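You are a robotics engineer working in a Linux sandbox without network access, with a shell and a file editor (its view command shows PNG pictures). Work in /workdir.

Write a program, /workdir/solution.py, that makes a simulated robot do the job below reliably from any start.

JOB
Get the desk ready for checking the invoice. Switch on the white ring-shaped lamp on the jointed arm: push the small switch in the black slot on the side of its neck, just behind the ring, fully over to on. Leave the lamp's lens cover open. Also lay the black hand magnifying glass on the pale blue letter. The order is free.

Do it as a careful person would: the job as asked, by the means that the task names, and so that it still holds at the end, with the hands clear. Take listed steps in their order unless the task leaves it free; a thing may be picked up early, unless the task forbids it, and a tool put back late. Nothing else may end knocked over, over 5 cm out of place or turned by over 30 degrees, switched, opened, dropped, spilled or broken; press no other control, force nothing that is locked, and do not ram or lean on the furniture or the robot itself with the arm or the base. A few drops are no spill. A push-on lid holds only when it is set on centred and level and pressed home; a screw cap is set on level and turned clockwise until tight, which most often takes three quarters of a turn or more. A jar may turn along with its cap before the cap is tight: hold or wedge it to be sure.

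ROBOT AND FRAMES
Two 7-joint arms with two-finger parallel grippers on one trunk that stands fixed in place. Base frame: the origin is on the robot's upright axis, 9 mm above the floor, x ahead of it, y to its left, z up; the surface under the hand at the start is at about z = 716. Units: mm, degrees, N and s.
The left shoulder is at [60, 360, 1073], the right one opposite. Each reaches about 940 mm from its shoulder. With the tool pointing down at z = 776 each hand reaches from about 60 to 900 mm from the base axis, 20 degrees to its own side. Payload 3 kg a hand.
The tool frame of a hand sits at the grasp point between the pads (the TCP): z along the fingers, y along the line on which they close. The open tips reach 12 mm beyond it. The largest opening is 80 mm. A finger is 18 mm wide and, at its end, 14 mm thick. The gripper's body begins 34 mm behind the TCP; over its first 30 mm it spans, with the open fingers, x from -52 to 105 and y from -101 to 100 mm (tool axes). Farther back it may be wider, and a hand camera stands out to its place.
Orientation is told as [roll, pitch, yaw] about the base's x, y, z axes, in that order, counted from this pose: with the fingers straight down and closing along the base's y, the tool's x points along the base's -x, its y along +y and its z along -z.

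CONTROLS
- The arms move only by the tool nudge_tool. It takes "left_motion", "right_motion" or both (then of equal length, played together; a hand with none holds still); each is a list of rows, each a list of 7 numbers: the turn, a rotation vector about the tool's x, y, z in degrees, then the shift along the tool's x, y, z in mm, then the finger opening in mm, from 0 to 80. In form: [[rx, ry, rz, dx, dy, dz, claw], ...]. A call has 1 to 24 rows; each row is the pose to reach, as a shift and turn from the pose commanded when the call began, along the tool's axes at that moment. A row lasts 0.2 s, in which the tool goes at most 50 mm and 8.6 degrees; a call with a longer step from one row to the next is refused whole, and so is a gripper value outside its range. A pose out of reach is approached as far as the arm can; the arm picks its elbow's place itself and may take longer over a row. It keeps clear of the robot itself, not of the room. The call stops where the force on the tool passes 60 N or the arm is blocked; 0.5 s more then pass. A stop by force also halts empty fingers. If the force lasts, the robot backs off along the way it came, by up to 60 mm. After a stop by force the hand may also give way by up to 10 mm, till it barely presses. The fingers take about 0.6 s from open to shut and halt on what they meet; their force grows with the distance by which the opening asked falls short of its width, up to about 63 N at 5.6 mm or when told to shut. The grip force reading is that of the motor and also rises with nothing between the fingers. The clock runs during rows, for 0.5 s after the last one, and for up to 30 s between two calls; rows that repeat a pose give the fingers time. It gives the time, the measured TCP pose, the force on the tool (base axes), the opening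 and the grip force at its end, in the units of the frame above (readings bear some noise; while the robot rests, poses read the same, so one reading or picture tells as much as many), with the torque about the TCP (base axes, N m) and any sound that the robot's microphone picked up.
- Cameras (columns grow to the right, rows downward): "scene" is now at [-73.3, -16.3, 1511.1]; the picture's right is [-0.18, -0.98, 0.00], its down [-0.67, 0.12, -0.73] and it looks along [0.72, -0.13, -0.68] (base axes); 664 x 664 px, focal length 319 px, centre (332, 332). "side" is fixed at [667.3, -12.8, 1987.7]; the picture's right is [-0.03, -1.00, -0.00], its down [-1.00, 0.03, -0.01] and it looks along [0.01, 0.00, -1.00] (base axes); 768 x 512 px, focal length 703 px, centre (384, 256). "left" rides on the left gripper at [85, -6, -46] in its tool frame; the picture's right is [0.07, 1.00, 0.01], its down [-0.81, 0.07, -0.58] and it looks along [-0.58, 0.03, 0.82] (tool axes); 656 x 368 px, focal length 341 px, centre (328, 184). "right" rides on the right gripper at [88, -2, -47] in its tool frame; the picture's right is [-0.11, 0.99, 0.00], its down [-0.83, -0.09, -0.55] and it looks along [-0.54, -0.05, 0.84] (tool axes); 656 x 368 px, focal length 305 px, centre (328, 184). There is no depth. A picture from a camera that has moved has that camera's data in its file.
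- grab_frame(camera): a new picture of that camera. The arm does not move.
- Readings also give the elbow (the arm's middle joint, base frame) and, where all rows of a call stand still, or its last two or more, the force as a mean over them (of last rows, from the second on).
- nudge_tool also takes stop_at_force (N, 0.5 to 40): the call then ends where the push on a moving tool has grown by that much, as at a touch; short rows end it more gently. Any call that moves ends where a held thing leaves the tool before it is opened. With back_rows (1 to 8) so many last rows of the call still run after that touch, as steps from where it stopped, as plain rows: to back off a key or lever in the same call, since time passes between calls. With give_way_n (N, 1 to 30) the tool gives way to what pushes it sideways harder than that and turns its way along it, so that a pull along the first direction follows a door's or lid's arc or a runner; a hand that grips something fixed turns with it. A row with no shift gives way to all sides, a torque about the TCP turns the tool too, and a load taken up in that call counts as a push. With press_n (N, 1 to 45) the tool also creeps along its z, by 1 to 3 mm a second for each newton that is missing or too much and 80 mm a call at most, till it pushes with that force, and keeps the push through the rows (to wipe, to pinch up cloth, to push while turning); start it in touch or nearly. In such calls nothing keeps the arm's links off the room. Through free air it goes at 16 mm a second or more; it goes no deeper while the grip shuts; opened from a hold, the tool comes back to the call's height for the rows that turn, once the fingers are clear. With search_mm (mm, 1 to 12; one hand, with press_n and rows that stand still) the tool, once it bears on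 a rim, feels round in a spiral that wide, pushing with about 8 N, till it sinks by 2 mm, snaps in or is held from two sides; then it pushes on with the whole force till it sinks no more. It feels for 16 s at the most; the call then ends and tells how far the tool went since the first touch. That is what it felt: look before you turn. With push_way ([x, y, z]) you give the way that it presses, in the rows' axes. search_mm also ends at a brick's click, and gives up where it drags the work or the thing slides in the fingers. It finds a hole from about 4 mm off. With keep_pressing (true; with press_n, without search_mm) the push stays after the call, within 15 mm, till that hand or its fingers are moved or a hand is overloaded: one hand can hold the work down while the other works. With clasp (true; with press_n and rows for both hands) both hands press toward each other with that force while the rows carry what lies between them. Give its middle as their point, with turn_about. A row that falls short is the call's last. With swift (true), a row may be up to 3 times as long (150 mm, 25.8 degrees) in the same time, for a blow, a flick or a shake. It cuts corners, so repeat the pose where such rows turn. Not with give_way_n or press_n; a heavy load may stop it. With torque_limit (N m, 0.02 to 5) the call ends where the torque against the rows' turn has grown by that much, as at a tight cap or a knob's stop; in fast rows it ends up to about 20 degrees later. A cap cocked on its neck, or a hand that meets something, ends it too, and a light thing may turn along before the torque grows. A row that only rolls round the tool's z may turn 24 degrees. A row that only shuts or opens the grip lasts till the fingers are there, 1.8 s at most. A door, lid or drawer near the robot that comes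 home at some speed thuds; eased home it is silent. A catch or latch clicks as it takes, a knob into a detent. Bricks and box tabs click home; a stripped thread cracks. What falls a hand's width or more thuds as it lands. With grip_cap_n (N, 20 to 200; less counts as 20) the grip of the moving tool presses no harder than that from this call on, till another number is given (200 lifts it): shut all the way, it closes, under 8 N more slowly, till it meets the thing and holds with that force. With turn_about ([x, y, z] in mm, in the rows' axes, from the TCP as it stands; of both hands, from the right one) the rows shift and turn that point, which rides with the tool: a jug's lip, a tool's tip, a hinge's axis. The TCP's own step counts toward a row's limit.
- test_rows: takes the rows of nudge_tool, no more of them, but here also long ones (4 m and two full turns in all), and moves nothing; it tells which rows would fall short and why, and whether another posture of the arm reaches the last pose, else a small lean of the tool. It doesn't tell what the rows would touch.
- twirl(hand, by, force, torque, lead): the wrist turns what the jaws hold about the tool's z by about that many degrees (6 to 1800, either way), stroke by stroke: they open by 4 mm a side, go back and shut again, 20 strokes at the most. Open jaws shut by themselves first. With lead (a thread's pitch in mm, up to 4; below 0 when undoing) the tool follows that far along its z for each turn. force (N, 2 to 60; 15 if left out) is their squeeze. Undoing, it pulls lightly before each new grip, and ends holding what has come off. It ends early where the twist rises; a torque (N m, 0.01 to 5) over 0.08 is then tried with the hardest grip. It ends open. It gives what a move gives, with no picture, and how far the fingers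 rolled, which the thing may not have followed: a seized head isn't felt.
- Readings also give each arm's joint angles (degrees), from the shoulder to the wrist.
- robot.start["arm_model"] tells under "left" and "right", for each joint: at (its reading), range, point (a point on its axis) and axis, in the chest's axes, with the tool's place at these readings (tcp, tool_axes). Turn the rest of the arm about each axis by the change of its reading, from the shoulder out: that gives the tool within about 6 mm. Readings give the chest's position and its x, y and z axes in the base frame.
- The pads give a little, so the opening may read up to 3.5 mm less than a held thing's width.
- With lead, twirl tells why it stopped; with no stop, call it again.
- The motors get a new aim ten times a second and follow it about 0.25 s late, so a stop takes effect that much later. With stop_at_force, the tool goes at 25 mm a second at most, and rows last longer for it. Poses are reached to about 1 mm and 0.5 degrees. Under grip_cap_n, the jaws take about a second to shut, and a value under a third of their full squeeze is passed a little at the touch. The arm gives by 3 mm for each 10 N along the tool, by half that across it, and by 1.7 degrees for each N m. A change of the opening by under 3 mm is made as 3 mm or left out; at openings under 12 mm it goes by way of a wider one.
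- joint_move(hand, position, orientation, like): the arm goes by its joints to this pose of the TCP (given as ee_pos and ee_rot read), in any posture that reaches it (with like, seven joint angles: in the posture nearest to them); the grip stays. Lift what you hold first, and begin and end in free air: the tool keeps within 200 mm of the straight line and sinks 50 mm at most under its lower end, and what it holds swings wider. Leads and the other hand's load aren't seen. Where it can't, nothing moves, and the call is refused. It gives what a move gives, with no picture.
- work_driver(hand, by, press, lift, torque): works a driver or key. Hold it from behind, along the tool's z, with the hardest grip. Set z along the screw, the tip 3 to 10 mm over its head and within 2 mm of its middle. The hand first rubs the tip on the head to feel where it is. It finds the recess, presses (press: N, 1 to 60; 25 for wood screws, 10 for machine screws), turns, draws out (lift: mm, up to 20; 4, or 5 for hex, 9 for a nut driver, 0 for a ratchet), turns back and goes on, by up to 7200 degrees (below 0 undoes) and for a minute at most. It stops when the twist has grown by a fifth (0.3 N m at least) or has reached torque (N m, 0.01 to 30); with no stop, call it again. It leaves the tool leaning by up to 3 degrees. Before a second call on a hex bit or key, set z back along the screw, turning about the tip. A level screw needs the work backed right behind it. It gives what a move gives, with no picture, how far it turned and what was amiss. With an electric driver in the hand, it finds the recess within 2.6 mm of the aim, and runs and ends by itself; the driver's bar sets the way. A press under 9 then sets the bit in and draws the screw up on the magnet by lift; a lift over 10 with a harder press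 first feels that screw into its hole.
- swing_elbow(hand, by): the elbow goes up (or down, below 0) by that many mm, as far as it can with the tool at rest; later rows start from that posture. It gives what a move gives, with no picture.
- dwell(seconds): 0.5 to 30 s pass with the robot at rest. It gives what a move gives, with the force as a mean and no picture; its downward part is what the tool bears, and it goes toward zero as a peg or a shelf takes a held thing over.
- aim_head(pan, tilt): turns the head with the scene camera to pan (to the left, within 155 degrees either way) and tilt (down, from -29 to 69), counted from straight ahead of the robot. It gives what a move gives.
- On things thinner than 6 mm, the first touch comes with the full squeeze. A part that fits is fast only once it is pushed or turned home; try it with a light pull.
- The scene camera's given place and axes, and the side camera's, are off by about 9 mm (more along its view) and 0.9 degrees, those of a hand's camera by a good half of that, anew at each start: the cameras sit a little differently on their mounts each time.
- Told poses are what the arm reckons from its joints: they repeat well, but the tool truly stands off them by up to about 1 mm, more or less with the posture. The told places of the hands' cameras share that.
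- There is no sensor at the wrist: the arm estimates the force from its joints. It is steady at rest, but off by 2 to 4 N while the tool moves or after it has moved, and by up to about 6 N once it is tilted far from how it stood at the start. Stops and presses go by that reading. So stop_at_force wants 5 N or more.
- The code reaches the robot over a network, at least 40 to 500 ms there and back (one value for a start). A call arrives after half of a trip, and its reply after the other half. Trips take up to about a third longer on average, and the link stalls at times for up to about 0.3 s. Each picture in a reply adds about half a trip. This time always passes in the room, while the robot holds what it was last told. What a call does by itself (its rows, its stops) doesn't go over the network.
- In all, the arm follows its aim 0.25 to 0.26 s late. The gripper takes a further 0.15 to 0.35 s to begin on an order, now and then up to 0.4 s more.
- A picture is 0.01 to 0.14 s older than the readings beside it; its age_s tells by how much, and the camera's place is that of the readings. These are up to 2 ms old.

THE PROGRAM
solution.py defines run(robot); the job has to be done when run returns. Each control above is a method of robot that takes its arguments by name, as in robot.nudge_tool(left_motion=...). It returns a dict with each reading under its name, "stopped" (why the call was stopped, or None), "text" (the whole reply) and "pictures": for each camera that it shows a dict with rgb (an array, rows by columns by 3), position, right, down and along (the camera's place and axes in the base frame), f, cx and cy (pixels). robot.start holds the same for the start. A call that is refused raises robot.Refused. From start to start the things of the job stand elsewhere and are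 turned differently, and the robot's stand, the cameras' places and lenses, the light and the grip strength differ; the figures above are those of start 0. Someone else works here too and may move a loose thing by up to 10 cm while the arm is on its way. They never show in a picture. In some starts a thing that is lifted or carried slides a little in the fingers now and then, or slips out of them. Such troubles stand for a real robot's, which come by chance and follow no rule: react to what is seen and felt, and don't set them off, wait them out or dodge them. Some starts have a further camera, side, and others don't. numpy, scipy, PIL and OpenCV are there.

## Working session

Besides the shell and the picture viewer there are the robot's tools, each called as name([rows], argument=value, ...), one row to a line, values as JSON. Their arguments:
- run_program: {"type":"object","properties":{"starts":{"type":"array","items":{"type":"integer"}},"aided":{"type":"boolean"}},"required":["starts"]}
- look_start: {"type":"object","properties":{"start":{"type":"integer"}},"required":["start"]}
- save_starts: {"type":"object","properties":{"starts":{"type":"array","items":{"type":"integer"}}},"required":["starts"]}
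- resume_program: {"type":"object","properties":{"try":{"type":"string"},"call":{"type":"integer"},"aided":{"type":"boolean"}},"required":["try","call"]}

Start 0 reads:
t: 0.0
left_ee_pos: [610.6, 265.4, 1233.3]
left_ee_rot: [0.0, 0.0, 0.0]
left_ft_force: [0.0, 0.0, 0.0]
left_torque: [0.0, 0.0, 0.0]
left_width: 80.2
left_finger_force: 0.0
left_joint angles: [7.6, -0.2, 2.2, 94.9, 0.0, 85.4, 9.8]
left_elbow: [139.9, 346.0, 1389.0]
right_ee_pos: [509.3, -276.1, 1284.8]
right_ee_rot: [0.0, -0.1, 0.1]
right_ft_force: [0.0, 0.0, 0.0]
right_torque: [0.0, 0.0, 0.0]
right_width: 80.2
right_finger_force: 0.1
right_joint angles: [5.3, -16.9, 4.3, 105.4, 1.2, 91.4, 9.4]
right_elbow: [46.0, -355.1, 1399.0]
chest position: [-0.1, -0.0, 1073.0]
chest axes: [[1.0, 0.0, 0.0], [0.0, 1.0, 0.0], [0.0, 0.0, 1.0]]
head pan, tilt: [-10.2, 43.1]
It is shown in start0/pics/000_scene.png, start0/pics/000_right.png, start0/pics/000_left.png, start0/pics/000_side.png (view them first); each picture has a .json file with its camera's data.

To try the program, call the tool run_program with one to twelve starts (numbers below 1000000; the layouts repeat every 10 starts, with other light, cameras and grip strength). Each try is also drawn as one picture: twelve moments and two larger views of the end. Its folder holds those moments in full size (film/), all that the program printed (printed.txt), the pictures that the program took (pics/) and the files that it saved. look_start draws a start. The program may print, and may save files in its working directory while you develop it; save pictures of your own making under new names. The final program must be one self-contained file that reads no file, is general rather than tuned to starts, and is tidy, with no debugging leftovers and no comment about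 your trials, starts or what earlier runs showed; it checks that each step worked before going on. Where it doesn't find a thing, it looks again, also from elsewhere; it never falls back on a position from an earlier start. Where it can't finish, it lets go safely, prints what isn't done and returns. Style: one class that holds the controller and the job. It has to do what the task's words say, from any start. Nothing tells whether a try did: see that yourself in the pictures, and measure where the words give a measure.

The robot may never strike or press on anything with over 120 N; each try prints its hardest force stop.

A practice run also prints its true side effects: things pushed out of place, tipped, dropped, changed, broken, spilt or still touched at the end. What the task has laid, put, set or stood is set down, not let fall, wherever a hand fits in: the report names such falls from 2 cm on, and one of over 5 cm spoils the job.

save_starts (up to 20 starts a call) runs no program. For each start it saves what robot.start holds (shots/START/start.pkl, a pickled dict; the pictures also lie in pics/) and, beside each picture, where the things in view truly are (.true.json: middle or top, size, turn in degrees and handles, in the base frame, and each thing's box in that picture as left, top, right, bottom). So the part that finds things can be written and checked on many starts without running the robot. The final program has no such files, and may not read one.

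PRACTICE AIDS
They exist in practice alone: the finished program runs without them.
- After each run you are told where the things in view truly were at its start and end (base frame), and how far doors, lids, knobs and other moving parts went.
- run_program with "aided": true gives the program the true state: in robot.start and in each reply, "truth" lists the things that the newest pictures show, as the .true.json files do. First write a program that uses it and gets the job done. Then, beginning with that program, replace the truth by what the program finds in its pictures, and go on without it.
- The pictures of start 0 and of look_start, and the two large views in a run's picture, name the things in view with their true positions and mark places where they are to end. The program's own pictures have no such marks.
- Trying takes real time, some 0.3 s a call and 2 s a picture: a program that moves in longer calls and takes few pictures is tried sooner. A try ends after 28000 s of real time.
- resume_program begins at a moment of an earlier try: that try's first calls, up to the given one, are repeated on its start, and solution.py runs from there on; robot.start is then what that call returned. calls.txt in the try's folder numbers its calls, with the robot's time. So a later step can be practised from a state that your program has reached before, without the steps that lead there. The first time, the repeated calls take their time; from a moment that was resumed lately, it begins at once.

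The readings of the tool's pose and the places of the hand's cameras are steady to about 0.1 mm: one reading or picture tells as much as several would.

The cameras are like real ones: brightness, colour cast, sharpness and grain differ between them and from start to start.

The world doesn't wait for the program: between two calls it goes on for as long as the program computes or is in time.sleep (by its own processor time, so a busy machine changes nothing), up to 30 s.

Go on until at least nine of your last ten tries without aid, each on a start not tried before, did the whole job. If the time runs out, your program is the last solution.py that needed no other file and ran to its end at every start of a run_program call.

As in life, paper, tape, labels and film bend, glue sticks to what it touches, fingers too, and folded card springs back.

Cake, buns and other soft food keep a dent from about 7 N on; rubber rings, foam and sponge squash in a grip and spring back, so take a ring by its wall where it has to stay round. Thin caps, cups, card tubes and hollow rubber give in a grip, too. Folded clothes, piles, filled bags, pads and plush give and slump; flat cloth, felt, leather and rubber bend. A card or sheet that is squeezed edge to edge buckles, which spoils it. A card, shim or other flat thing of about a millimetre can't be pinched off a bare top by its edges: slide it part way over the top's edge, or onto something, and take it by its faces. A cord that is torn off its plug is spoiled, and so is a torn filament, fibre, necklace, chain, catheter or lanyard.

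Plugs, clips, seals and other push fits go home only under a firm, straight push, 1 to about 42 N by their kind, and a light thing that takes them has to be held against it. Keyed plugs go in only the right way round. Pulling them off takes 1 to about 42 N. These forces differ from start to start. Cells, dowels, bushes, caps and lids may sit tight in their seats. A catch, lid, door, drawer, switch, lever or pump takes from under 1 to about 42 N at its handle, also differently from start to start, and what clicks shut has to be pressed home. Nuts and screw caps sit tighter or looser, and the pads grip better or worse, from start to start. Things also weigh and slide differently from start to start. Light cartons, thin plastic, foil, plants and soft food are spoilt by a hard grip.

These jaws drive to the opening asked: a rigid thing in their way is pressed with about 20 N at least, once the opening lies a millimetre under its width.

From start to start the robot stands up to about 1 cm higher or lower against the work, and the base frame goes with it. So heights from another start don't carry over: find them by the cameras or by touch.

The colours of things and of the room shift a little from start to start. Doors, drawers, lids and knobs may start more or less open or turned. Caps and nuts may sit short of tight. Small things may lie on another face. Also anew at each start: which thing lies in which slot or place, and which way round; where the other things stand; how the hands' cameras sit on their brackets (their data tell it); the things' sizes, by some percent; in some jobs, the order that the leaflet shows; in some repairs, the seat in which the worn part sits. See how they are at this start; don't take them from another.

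```bash
cd /workdir && ls -laR . | head -50 && cat start0/pics/*.json && nproc && free -g && python3 -c "import cv2, scipy, numpy; print(cv2.__version__, scipy.__version__, numpy.__version__)"; pip list 2>/dev/null
```

```text
.:
total 16
drwxr-xr-x  4 agent agent 4096 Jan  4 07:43 .
drwxr-xr-x 22 root  root  4096 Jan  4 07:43 ..
drwxr-xr-x  2 agent agent 4096 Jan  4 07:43 pics
drwxr-xr-x  3 agent agent 4096 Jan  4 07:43 start0

./pics:
total 8
drwxr-xr-x 2 agent agent 4096 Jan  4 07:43 .
drwxr-xr-x 4 agent agent 4096 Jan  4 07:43 ..

./start0:
total 12
drwxr-xr-x 3 agent agent 4096 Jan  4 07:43 .
drwxr-xr-x 4 agent agent 4096 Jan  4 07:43 ..
drwxr-xr-x 2 agent agent 4096 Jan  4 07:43 pics

./start0/pics:
total 2036
drwxr-xr-x 2 agent agent   4096 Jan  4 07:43 .
drwxr-xr-x 3 agent agent   4096 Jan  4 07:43 ..
-rw-r--r-- 1 agent agent    197 Jan  1  1970 000_left.json
-rw-r--r-- 1 agent agent 319600 Jan  1  1970 000_left.png
-rw-r--r-- 1 agent agent    198 Jan  1  1970 000_right.json
-rw-r--r-- 1 agent agent 406228 Jan  1  1970 000_right.png
-rw-r--r-- 1 agent agent    197 Jan  1  1970 000_scene.json
-rw-r--r-- 1 agent agent 721422 Jan  1  1970 000_scene.png
-rw-r--r-- 1 agent agent    197 Jan  1  1970 000_side.json
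-rw-r--r-- 1 agent agent 601001 Jan  1  1970 000_side.png
{"position": [524.8, 260.6, 1280.5], "right": [-0.0742, 0.9972, -0.0109], "down": [0.8152, 0.0669, 0.5754], "along": [0.5745, 0.0337, -0.8178], "f": 341.0, "cx": 328.0, "cy": 184.0, "age_s": 0.112}{"position": [422.1, -279.2, 1331.1], "right": [0.1044, 0.9946, 0.0044], "down": [0.8318, -0.0897, 0.5477], "along": [0.5451, -0.0535, -0.8366], "f": 305.4, "cx": 328.0, "cy": 184.0, "age_s": 0.087}{"position": [-73.3, -16.3, 1511.1], "right": [-0.1769, -0.9842, 0.0], "down": [-0.6724, 0.1208, -0.7303], "along": [0.7188, -0.1292, -0.6832], "f": 318.6, "cx": 332.0, "cy": 332.0, "age_s": 0.088}{"position": [667.3, -12.8, 1987.7], "right": [-0.0291, -0.9996, -0.0021], "down": [-0.9995, 0.0291, -0.0074], "along": [0.0074, 0.0019, -1.0], "f": 703.4, "cx": 384.0, "cy": 256.0, "age_s": 0.099}2
               total        used        free      shared  buff/cache   available
Mem:               3           0           3           0           0           3
Swap:              0           0           0
4.12.0 1.16.1 2.3.5
```

View /workdir/start0/pics/000_scene.png

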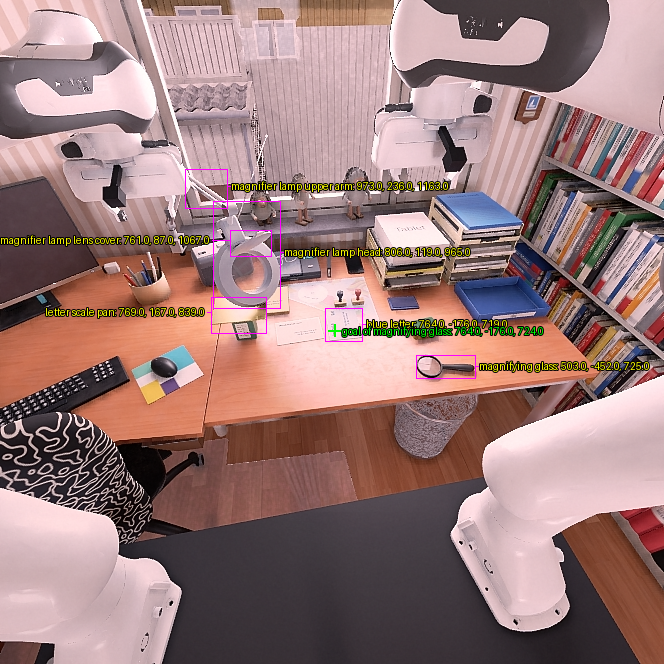

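View /workdir/start0/pics/000_right.png

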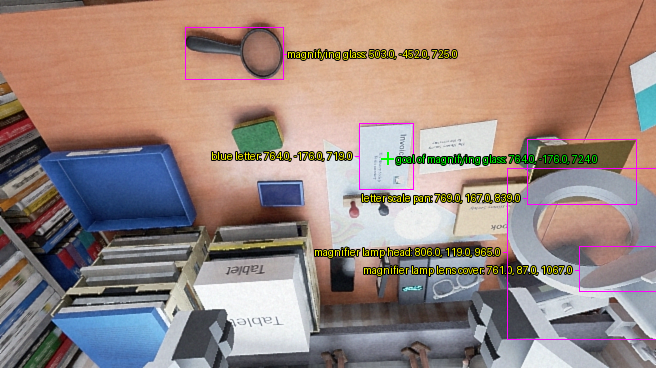

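View /workdir/start0/pics/000_left.png

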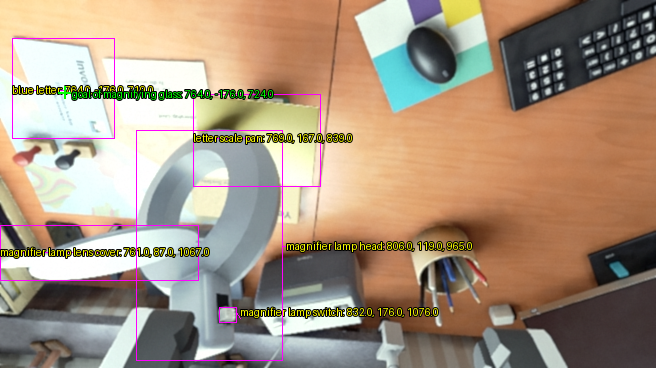

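View /workdir/start0/pics/000_side.png

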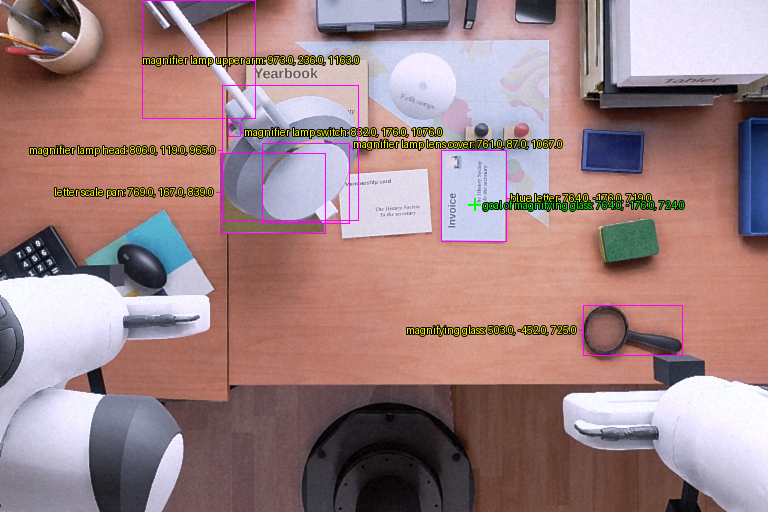

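save_starts(starts=[0,1,2,3,4,5,6,7,8,9,10,11,12,13,14,15,16,17,18,19])

```text
shots/0: start.pkl, pics/000_scene.true.json, pics/000_right.true.json, pics/000_left.true.json, pics/000_side.true.json
shots/1: start.pkl, pics/000_scene.true.json, pics/000_right.true.json, pics/000_left.true.json, pics/000_side.true.json
shots/2: start.pkl, pics/000_scene.true.json, pics/000_right.true.json, pics/000_left.true.json, pics/000_side.true.json
shots/3: start.pkl, pics/000_scene.true.json, pics/000_right.true.json, pics/000_left.true.json, pics/000_side.true.json
shots/4: start.pkl, pics/000_scene.true.json, pics/000_right.true.json, pics/000_left.true.json, pics/000_side.true.json
shots/5: start.pkl, pics/000_scene.true.json, pics/000_right.true.json, pics/000_left.true.json, pics/000_side.true.json
shots/6: start.pkl, pics/000_scene.true.json, pics/000_right.true.json, pics/000_left.true.json, pics/000_side.true.json
shots/7: start.pkl, pics/000_scene.true.json, pics/000_right.true.json, pics/000_left.true.json, pics/000_side.true.json
shots/8: start.pkl, pics/000_scene.true.json, pics/000_right.true.json, pics/000_left.true.json, pics/000_side.true.json
shots/9: start.pkl, pics/000_scene.true.json, pics/000_right.true.json, pics/000_left.true.json, pics/000_side.true.json
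shots/10: start.pkl, pics/000_scene.true.json, pics/000_right.true.json, pics/000_left.true.json, pics/000_side.true.json
shots/11: start.pkl, pics/000_scene.true.json, pics/000_right.true.json, pics/000_left.true.json, pics/000_side.true.json
shots/12: start.pkl, pics/000_scene.true.json, pics/000_right.true.json, pics/000_left.true.json, pics/000_side.true.json
shots/13: start.pkl, pics/000_scene.true.json, pics/000_right.true.json, pics/000_left.true.json, pics/000_side.true.json
shots/14: start.pkl, pics/000_scene.true.json, pics/000_right.true.json, pics/000_left.true.json, pics/000_side.true.json
shots/15: start.pkl, pics/000_scene.true.json, pics/000_right.true.json, pics/000_left.true.json, pics/000_side.true.json
shots/16: start.pkl, pics/000_scene.true.json, pics/000_right.true.json, pics/000_left.true.json, pics/000_side.true.json
shots/17: start.pkl, pics/000_scene.true.json, pics/000_right.true.json, pics/000_left.true.json, pics/000_side.true.json
shots/18: start.pkl, pics/000_scene.true.json, pics/000_right.true.json, pics/000_left.true.json, pics/000_side.true.json
shots/19: start.pkl, pics/000_scene.true.json, pics/000_right.true.json, pics/000_left.true.json, pics/000_side.true.json
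```

```bash
cd /workdir && ls shots/0 shots/0/pics; for c in scene left right side; do echo $c; cat shots/0/pics/000_$c.true.json; echo; done; python3 -c "
import pickle
d=pickle.load(open('shots/0/start.pkl','rb'))
for k,v in d.items():
    if k=='pictures':
        for c,p in v.items(): print(c,{a:(b.shape if a=='rgb' else b) for a,b in p.items()})
    else: print(k,repr(v))
"
```

```text
shots/0:
pics
start.pkl

shots/0/pics:
000_left.json
000_left.png
000_left.true.json
000_right.json
000_right.png
000_right.true.json
000_scene.json
000_scene.png
000_scene.true.json
000_side.json
000_side.png
000_side.true.json
scene
{"time_s": 0.0, "things": [{"name": "magnifier lamp switch", "centre": [832.0, 176.0, 1076.0], "handles": [[831.0, 177.0, 1076.0]], "moves": "slides", "axis": [-0.37, -0.26, -0.89], "now": 0.0, "shut_open": [0.0, 14.0]}, {"name": "magnifying glass", "centre": [503.0, -452.0, 725.0], "size": [178.0, 88.0, 17.0], "yaw": 75.0, "tilt": 0, "foot_top_z": [716.0, 733.0], "handles": [[492.0, -496.0, 725.0]], "box": [416, 355, 475, 378]}, {"name": "blue letter", "centre": [764.0, -176.0, 719.0], "size": [162.0, 114.0, 4.0], "yaw": -2.0, "tilt": 0, "foot_top_z": [716.0, 721.0], "box": [325, 308, 362, 341]}, {"name": "magnifier lamp lens cover", "centre": [761.0, 87.0, 1067.0], "handles": [[718.0, 56.0, 1115.0]], "moves": "turns", "axis": [-0.57, 0.82, 0.0], "pivot": [804.0, 117.0, 1022.0], "now": 104.6, "shut_open": [0.0, 110.0], "box": [230, 230, 271, 256]}, {"name": "magnifier lamp head", "centre": [806.0, 119.0, 965.0], "handles": [[767.0, 91.0, 858.0]], "moves": "turns", "axis": [0.57, -0.82, 0.0], "pivot": [825.0, 132.0, 1141.0], "now": 10.0, "shut_open": [-80.0, 40.0], "box": [213, 201, 280, 308]}, {"name": "magnifier lamp upper arm", "centre": [973.0, 236.0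, 1163.0], "moves": "turns", "axis": [0.57, -0.82, 0.0], "pivot": [1039.0, 282.0, 1171.0], "now": -15.0, "shut_open": [-15.0, 85.0], "box": [185, 169, 227, 208]}, {"name": "letter scale pan", "centre": [769.0, 167.0, 839.0], "moves": "slides", "axis": [0.05, -0.01, -1.0], "now": 35.6, "shut_open": [-2.0, 52.0], "box": [211, 297, 266, 333]}]}
left
{"time_s": 0.0, "things": [{"name": "magnifier lamp switch", "centre": [832.0, 176.0, 1076.0], "handles": [[831.0, 177.0, 1076.0]], "moves": "slides", "axis": [-0.37, -0.26, -0.89], "now": 0.0, "shut_open": [0.0, 14.0], "box": [219, 307, 236, 322]}, {"name": "magnifying glass", "centre": [503.0, -452.0, 725.0], "size": [178.0, 88.0, 17.0], "yaw": 75.0, "tilt": 0, "foot_top_z": [716.0, 733.0], "handles": [[492.0, -496.0, 725.0]]}, {"name": "blue letter", "centre": [764.0, -176.0, 719.0], "size": [162.0, 114.0, 4.0], "yaw": -2.0, "tilt": 0, "foot_top_z": [716.0, 721.0], "box": [12, 38, 114, 138]}, {"name": "magnifier lamp lens cover", "centre": [761.0, 87.0, 1067.0], "handles": [[718.0, 56.0, 1115.0]], "moves": "turns", "axis": [-0.57, 0.82, 0.0], "pivot": [804.0, 117.0, 1022.0], "now": 104.6, "shut_open": [0.0, 110.0], "box": [0, 225, 198, 280]}, {"name": "magnifier lamp head", "centre": [806.0, 119.0, 965.0], "handles": [[767.0, 91.0, 858.0]], "moves": "turns", "axis": [0.57, -0.82, 0.0], "pivot": [825.0, 132.0, 1141.0], "now": 10.0, "shut_open": [-80.0, 40.0], "box": [136, 130, 282, 360]}, {"name": "magnifier lamp upper arm", "centre": [973.0, 236.0, 1163.0], "moves": "turns", "axis": [0.57, -0.82, 0.0], "pivot": [1039.0, 282.0, 1171.0], "now": -15.0, "shut_open": [-15.0, 85.0]}, {"name": "letter scale pan", "centre": [769.0, 167.0, 839.0], "moves": "slides", "axis": [0.05, -0.01, -1.0], "now": 35.6, "shut_open": [-2.0, 52.0],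 "box": [193, 94, 320, 186]}]}
right
{"time_s": 0.0, "things": [{"name": "magnifier lamp switch", "centre": [832.0, 176.0, 1076.0], "handles": [[831.0, 177.0, 1076.0]], "moves": "slides", "axis": [-0.37, -0.26, -0.89], "now": 0.0, "shut_open": [0.0, 14.0]}, {"name": "magnifying glass", "centre": [503.0, -452.0, 725.0], "size": [178.0, 88.0, 17.0], "yaw": 75.0, "tilt": 0, "foot_top_z": [716.0, 733.0], "handles": [[492.0, -496.0, 725.0]], "box": [185, 27, 283, 79]}, {"name": "blue letter", "centre": [764.0, -176.0, 719.0], "size": [162.0, 114.0, 4.0], "yaw": -2.0, "tilt": 0, "foot_top_z": [716.0, 721.0], "box": [359, 123, 413, 189]}, {"name": "magnifier lamp lens cover", "centre": [761.0, 87.0, 1067.0], "handles": [[718.0, 56.0, 1115.0]], "moves": "turns", "axis": [-0.57, 0.82, 0.0], "pivot": [804.0, 117.0, 1022.0], "now": 104.6, "shut_open": [0.0, 110.0], "box": [579, 246, 656, 291]}, {"name": "magnifier lamp head", "centre": [806.0, 119.0, 965.0], "handles": [[767.0, 91.0, 858.0]], "moves": "turns", "axis": [0.57, -0.82, 0.0], "pivot": [825.0, 132.0, 1141.0], "now": 10.0, "shut_open": [-80.0, 40.0], "box": [507, 168, 656, 339]}, {"name": "magnifier lamp upper arm", "centre": [973.0, 236.0, 1163.0], "moves": "turns", "axis": [0.57, -0.82, 0.0], "pivot": [1039.0, 282.0, 1171.0], "now": -15.0, "shut_open": [-15.0, 85.0]}, {"name": "letter scale pan", "centre": [769.0, 167.0, 839.0], "moves": "slides", "axis": [0.05, -0.01, -1.0], "now": 35.6, "shut_open": [-2.0, 52.0], "box": [527, 139, 636, 204]}]}
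side
{"time_s": 0.0, "things": [{"name": "magnifier lamp switch", "centre": [832.0, 176.0, 1076.0], "handles": [[831.0, 177.0, 1076.0]], "moves": "slides", "axis": [-0.37, -0.26, -0.89], "now": 0.0, "shut_open": [0.0, 14.0], "box": [228, 123, 240, 136]}, {"name": "magnifying glass", "centre": [503.0, -452.0, 725.0], "size": [178.0, 88.0, 17.0], "yaw": 75.0, "tilt": 0, "foot_top_z": [716.0, 733.0], "handles": [[492.0, -496.0, 725.0]], "box": [583, 305, 682, 355]}, {"name": "blue letter", "centre": [764.0, -176.0, 719.0], "size": [162.0, 114.0, 4.0], "yaw": -2.0, "tilt": 0, "foot_top_z": [716.0, 721.0], "box": [441, 150, 506, 241]}, {"name": "magnifier lamp lens cover", "centre": [761.0, 87.0, 1067.0], "handles": [[718.0, 56.0, 1115.0]], "moves": "turns", "axis": [-0.57, 0.82, 0.0], "pivot": [804.0, 117.0, 1022.0], "now": 104.6, "shut_open": [0.0, 110.0], "box": [262, 143, 349, 223]}, {"name": "magnifier lamp head", "centre": [806.0, 119.0, 965.0], "handles": [[767.0, 91.0, 858.0]], "moves": "turns", "axis": [0.57, -0.82, 0.0], "pivot": [825.0, 132.0, 1141.0], "now": 10.0, "shut_open": [-80.0, 40.0], "box": [222, 85, 358, 220]}, {"name": "magnifier lamp upper arm", "centre": [973.0, 236.0, 1163.0], "moves": "turns", "axis": [0.57, -0.82, 0.0], "pivot": [1039.0, 282.0, 1171.0], "now": -15.0, "shut_open": [-15.0, 85.0], "box": [142, 0, 255, 118]}, {"name": "letter scale pan", "centre": [769.0, 167.0, 839.0], "moves": "slides", "axis": [0.05, -0.01, -1.0], "now": 35.6, "shut_open": [-2.0, 52.0], "box": [220, 153, 325, 233]}]}
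stopped None
text 't: 0.0\nleft_ee_pos: [610.6, 265.4, 1233.3]\nleft_ee_rot: [0.0, 0.0, 0.0]\nleft_ft_force: [0.0, 0.0, 0.0]\nleft_torque: [0.0, 0.0, 0.0]\nleft_width: 80.2\nleft_finger_force: 0.0\nleft_joint angles: [7.6, -0.2, 2.2, 94.9, 0.0, 85.4, 9.8]\nleft_elbow: [139.9, 346.0, 1389.0]\nright_ee_pos: [509.3, -276.1, 1284.8]\nright_ee_rot: [0.0, -0.1, 0.1]\nright_ft_force: [0.0, 0.0, 0.0]\nright_torque: [0.0, 0.0, 0.0]\nright_width: 80.2\nright_finger_force: 0.1\nright_joint angles: [5.3, -16.9, 4.3, 105.4, 1.2, 91.4, 9.4]\nright_elbow: [46.0, -355.1, 1399.0]\nchest position: [-0.1, -0.0, 1073.0]\nchest axes: [[1.0, 0.0, 0.0], [0.0, 1.0, 0.0], [0.0, 0.0, 1.0]]\nhead pan, tilt: [-10.2, 43.1]'
t 0.0
left_ee_pos [610.6, 265.4, 1233.3]
left_ee_rot [0.0, 0.0, 0.0]
left_ft_force [0.0, 0.0, 0.0]
left_torque [0.0, 0.0, 0.0]
left_width 80.2
left_finger_force 0.0
left_joint angles [7.6, -0.2, 2.2, 94.9, 0.0, 85.4, 9.8]
left_elbow [139.9, 346.0, 1389.0]
right_ee_pos [509.3, -276.1, 1284.8]
right_ee_rot [0.0, -0.1, 0.1]
right_ft_force [0.0, 0.0, 0.0]
right_torque [0.0, 0.0, 0.0]
right_width 80.2
right_finger_force 0.1
right_joint angles [5.3, -16.9, 4.3, 105.4, 1.2, 91.4, 9.4]
right_elbow [46.0, -355.1, 1399.0]
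chest position [-0.1, -0.0, 1073.0]
chest axes [[1.0, 0.0, 0.0], [0.0, 1.0, 0.0], [0.0, 0.0, 1.0]]
head pan, tilt [-10.2, 43.1]
scene {'position': array([ -73.3,  -16.3, 1511.1]), 'right': array([-0.1769, -0.9842,  0.    ]), 'down': array([-0.6724,  0.1208, -0.7303]), 'along': array([ 0.7188, -0.1292, -0.6832]), 'f': 318.6, 'cx': 332.0, 'cy': 332.0, 'age_s': 0.088, 'rgb': (664, 664, 3)}
right {'position': array([ 422.1, -279.2, 1331.1]), 'right': array([0.1044, 0.9946, 0.0044]), 'down': array([ 0.8318, -0.0897,  0.5477]), 'along': array([ 0.5451, -0.0535, -0.8366]), 'f': 305.4, 'cx': 328.0, 'cy': 184.0, 'age_s': 0.087, 'rgb': (368, 656, 3)}
left {'position': array([ 524.8,  260.6, 1280.5]), 'right': array([-0.0742,  0.9972, -0.0109]), 'down': array([0.8152, 0.0669, 0.5754]), 'along': array([ 0.5745,  0.0337, -0.8178]), 'f': 341.0, 'cx': 328.0, 'cy': 184.0, 'age_s': 0.112, 'rgb': (368, 656, 3)}
side {'position': array([ 667.3,  -12.8, 1987.7]), 'right': array([-0.0291, -0.9996, -0.0021]), 'down': array([-0.9995,  0.0291, -0.0074]), 'along': array([ 0.0074,  0.0019, -1.    ]), 'f': 703.4, 'cx': 384.0, 'cy': 256.0, 'age_s': 0.099, 'rgb': (512, 768, 3)}
arm_model {'left': {'at': [7.6, -0.25, 2.16, 94.9, 0.0, 85.36, 9.76], 'range': [[-164.0, 164.0], [-99.0, 99.0], [-164.0, 164.0], [6.0, 174.0], [-164.0, 164.0], [-33.0, 179.0], [-209.0, 119.0]], 'point': [[60.0, 360.0, 0.0], [60.0, 360.0, 0.0], [58.6, 360.2, 316.0], [139.9, 346.2, 316.4], [523.7, 280.2, 367.4], [523.7, 280.2, 367.4], [610.4, 265.3, 260.4]], 'axis': [[0.0, 0.0, -1.0], [0.1322, 0.9912, 0.0], [0.0043, -0.0006, -1.0], [0.1695, 0.9855, 0.0002], [-0.9823, 0.169, 0.0811], [0.1695, 0.9855, 0.0002], [0.0002, -0.0003, 1.0]], 'slides': [False, False, False, False, False, False, False], 'tcp': [610.4, 265.3, 160.4], 'tool_axes':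 [[-1.0, -0.0001, 0.0002], [-0.0001, 1.0, 0.0003], [-0.0002, 0.0003, -1.0]]}, 'right': {'at': [5.32, -16.95, 4.29, 105.41, 1.2, 91.45, 9.41], 'range': [[-164.0, 164.0], [-99.0, 99.0], [-164.0, 164.0], [6.0, 174.0], [-164.0, 164.0], [-33.0, 179.0], [-209.0, 119.0]], 'point': [[60.0, -360.0, 0.0], [60.0, -360.0, 0.0], [-31.7, -368.5, 302.3], [46.1, -355.1, 326.3], [422.3, -290.6, 418.8], [422.3, -290.6, 418.8], [509.2, -276.2, 311.8]], 'axis': [[0.0, 0.0, 1.0], [-0.0928, 0.9957, 0.0], [-0.2903, -0.027, 0.9566], [-0.1638, 0.9863, -0.0218], [0.9861, 0.1643, 0.0262], [-0.1644, 0.9864, -0.0009], [0.001, -0.0007, -1.0]], 'slides': [False, False, False, False, False, False, False], 'tcp': [509.3, -276.2, 211.8], 'tool_axes': [[-1.0, -0.0009, -0.001], [-0.0009, 1.0, -0.0007], [0.001, -0.0007, -1.0]]}}
```

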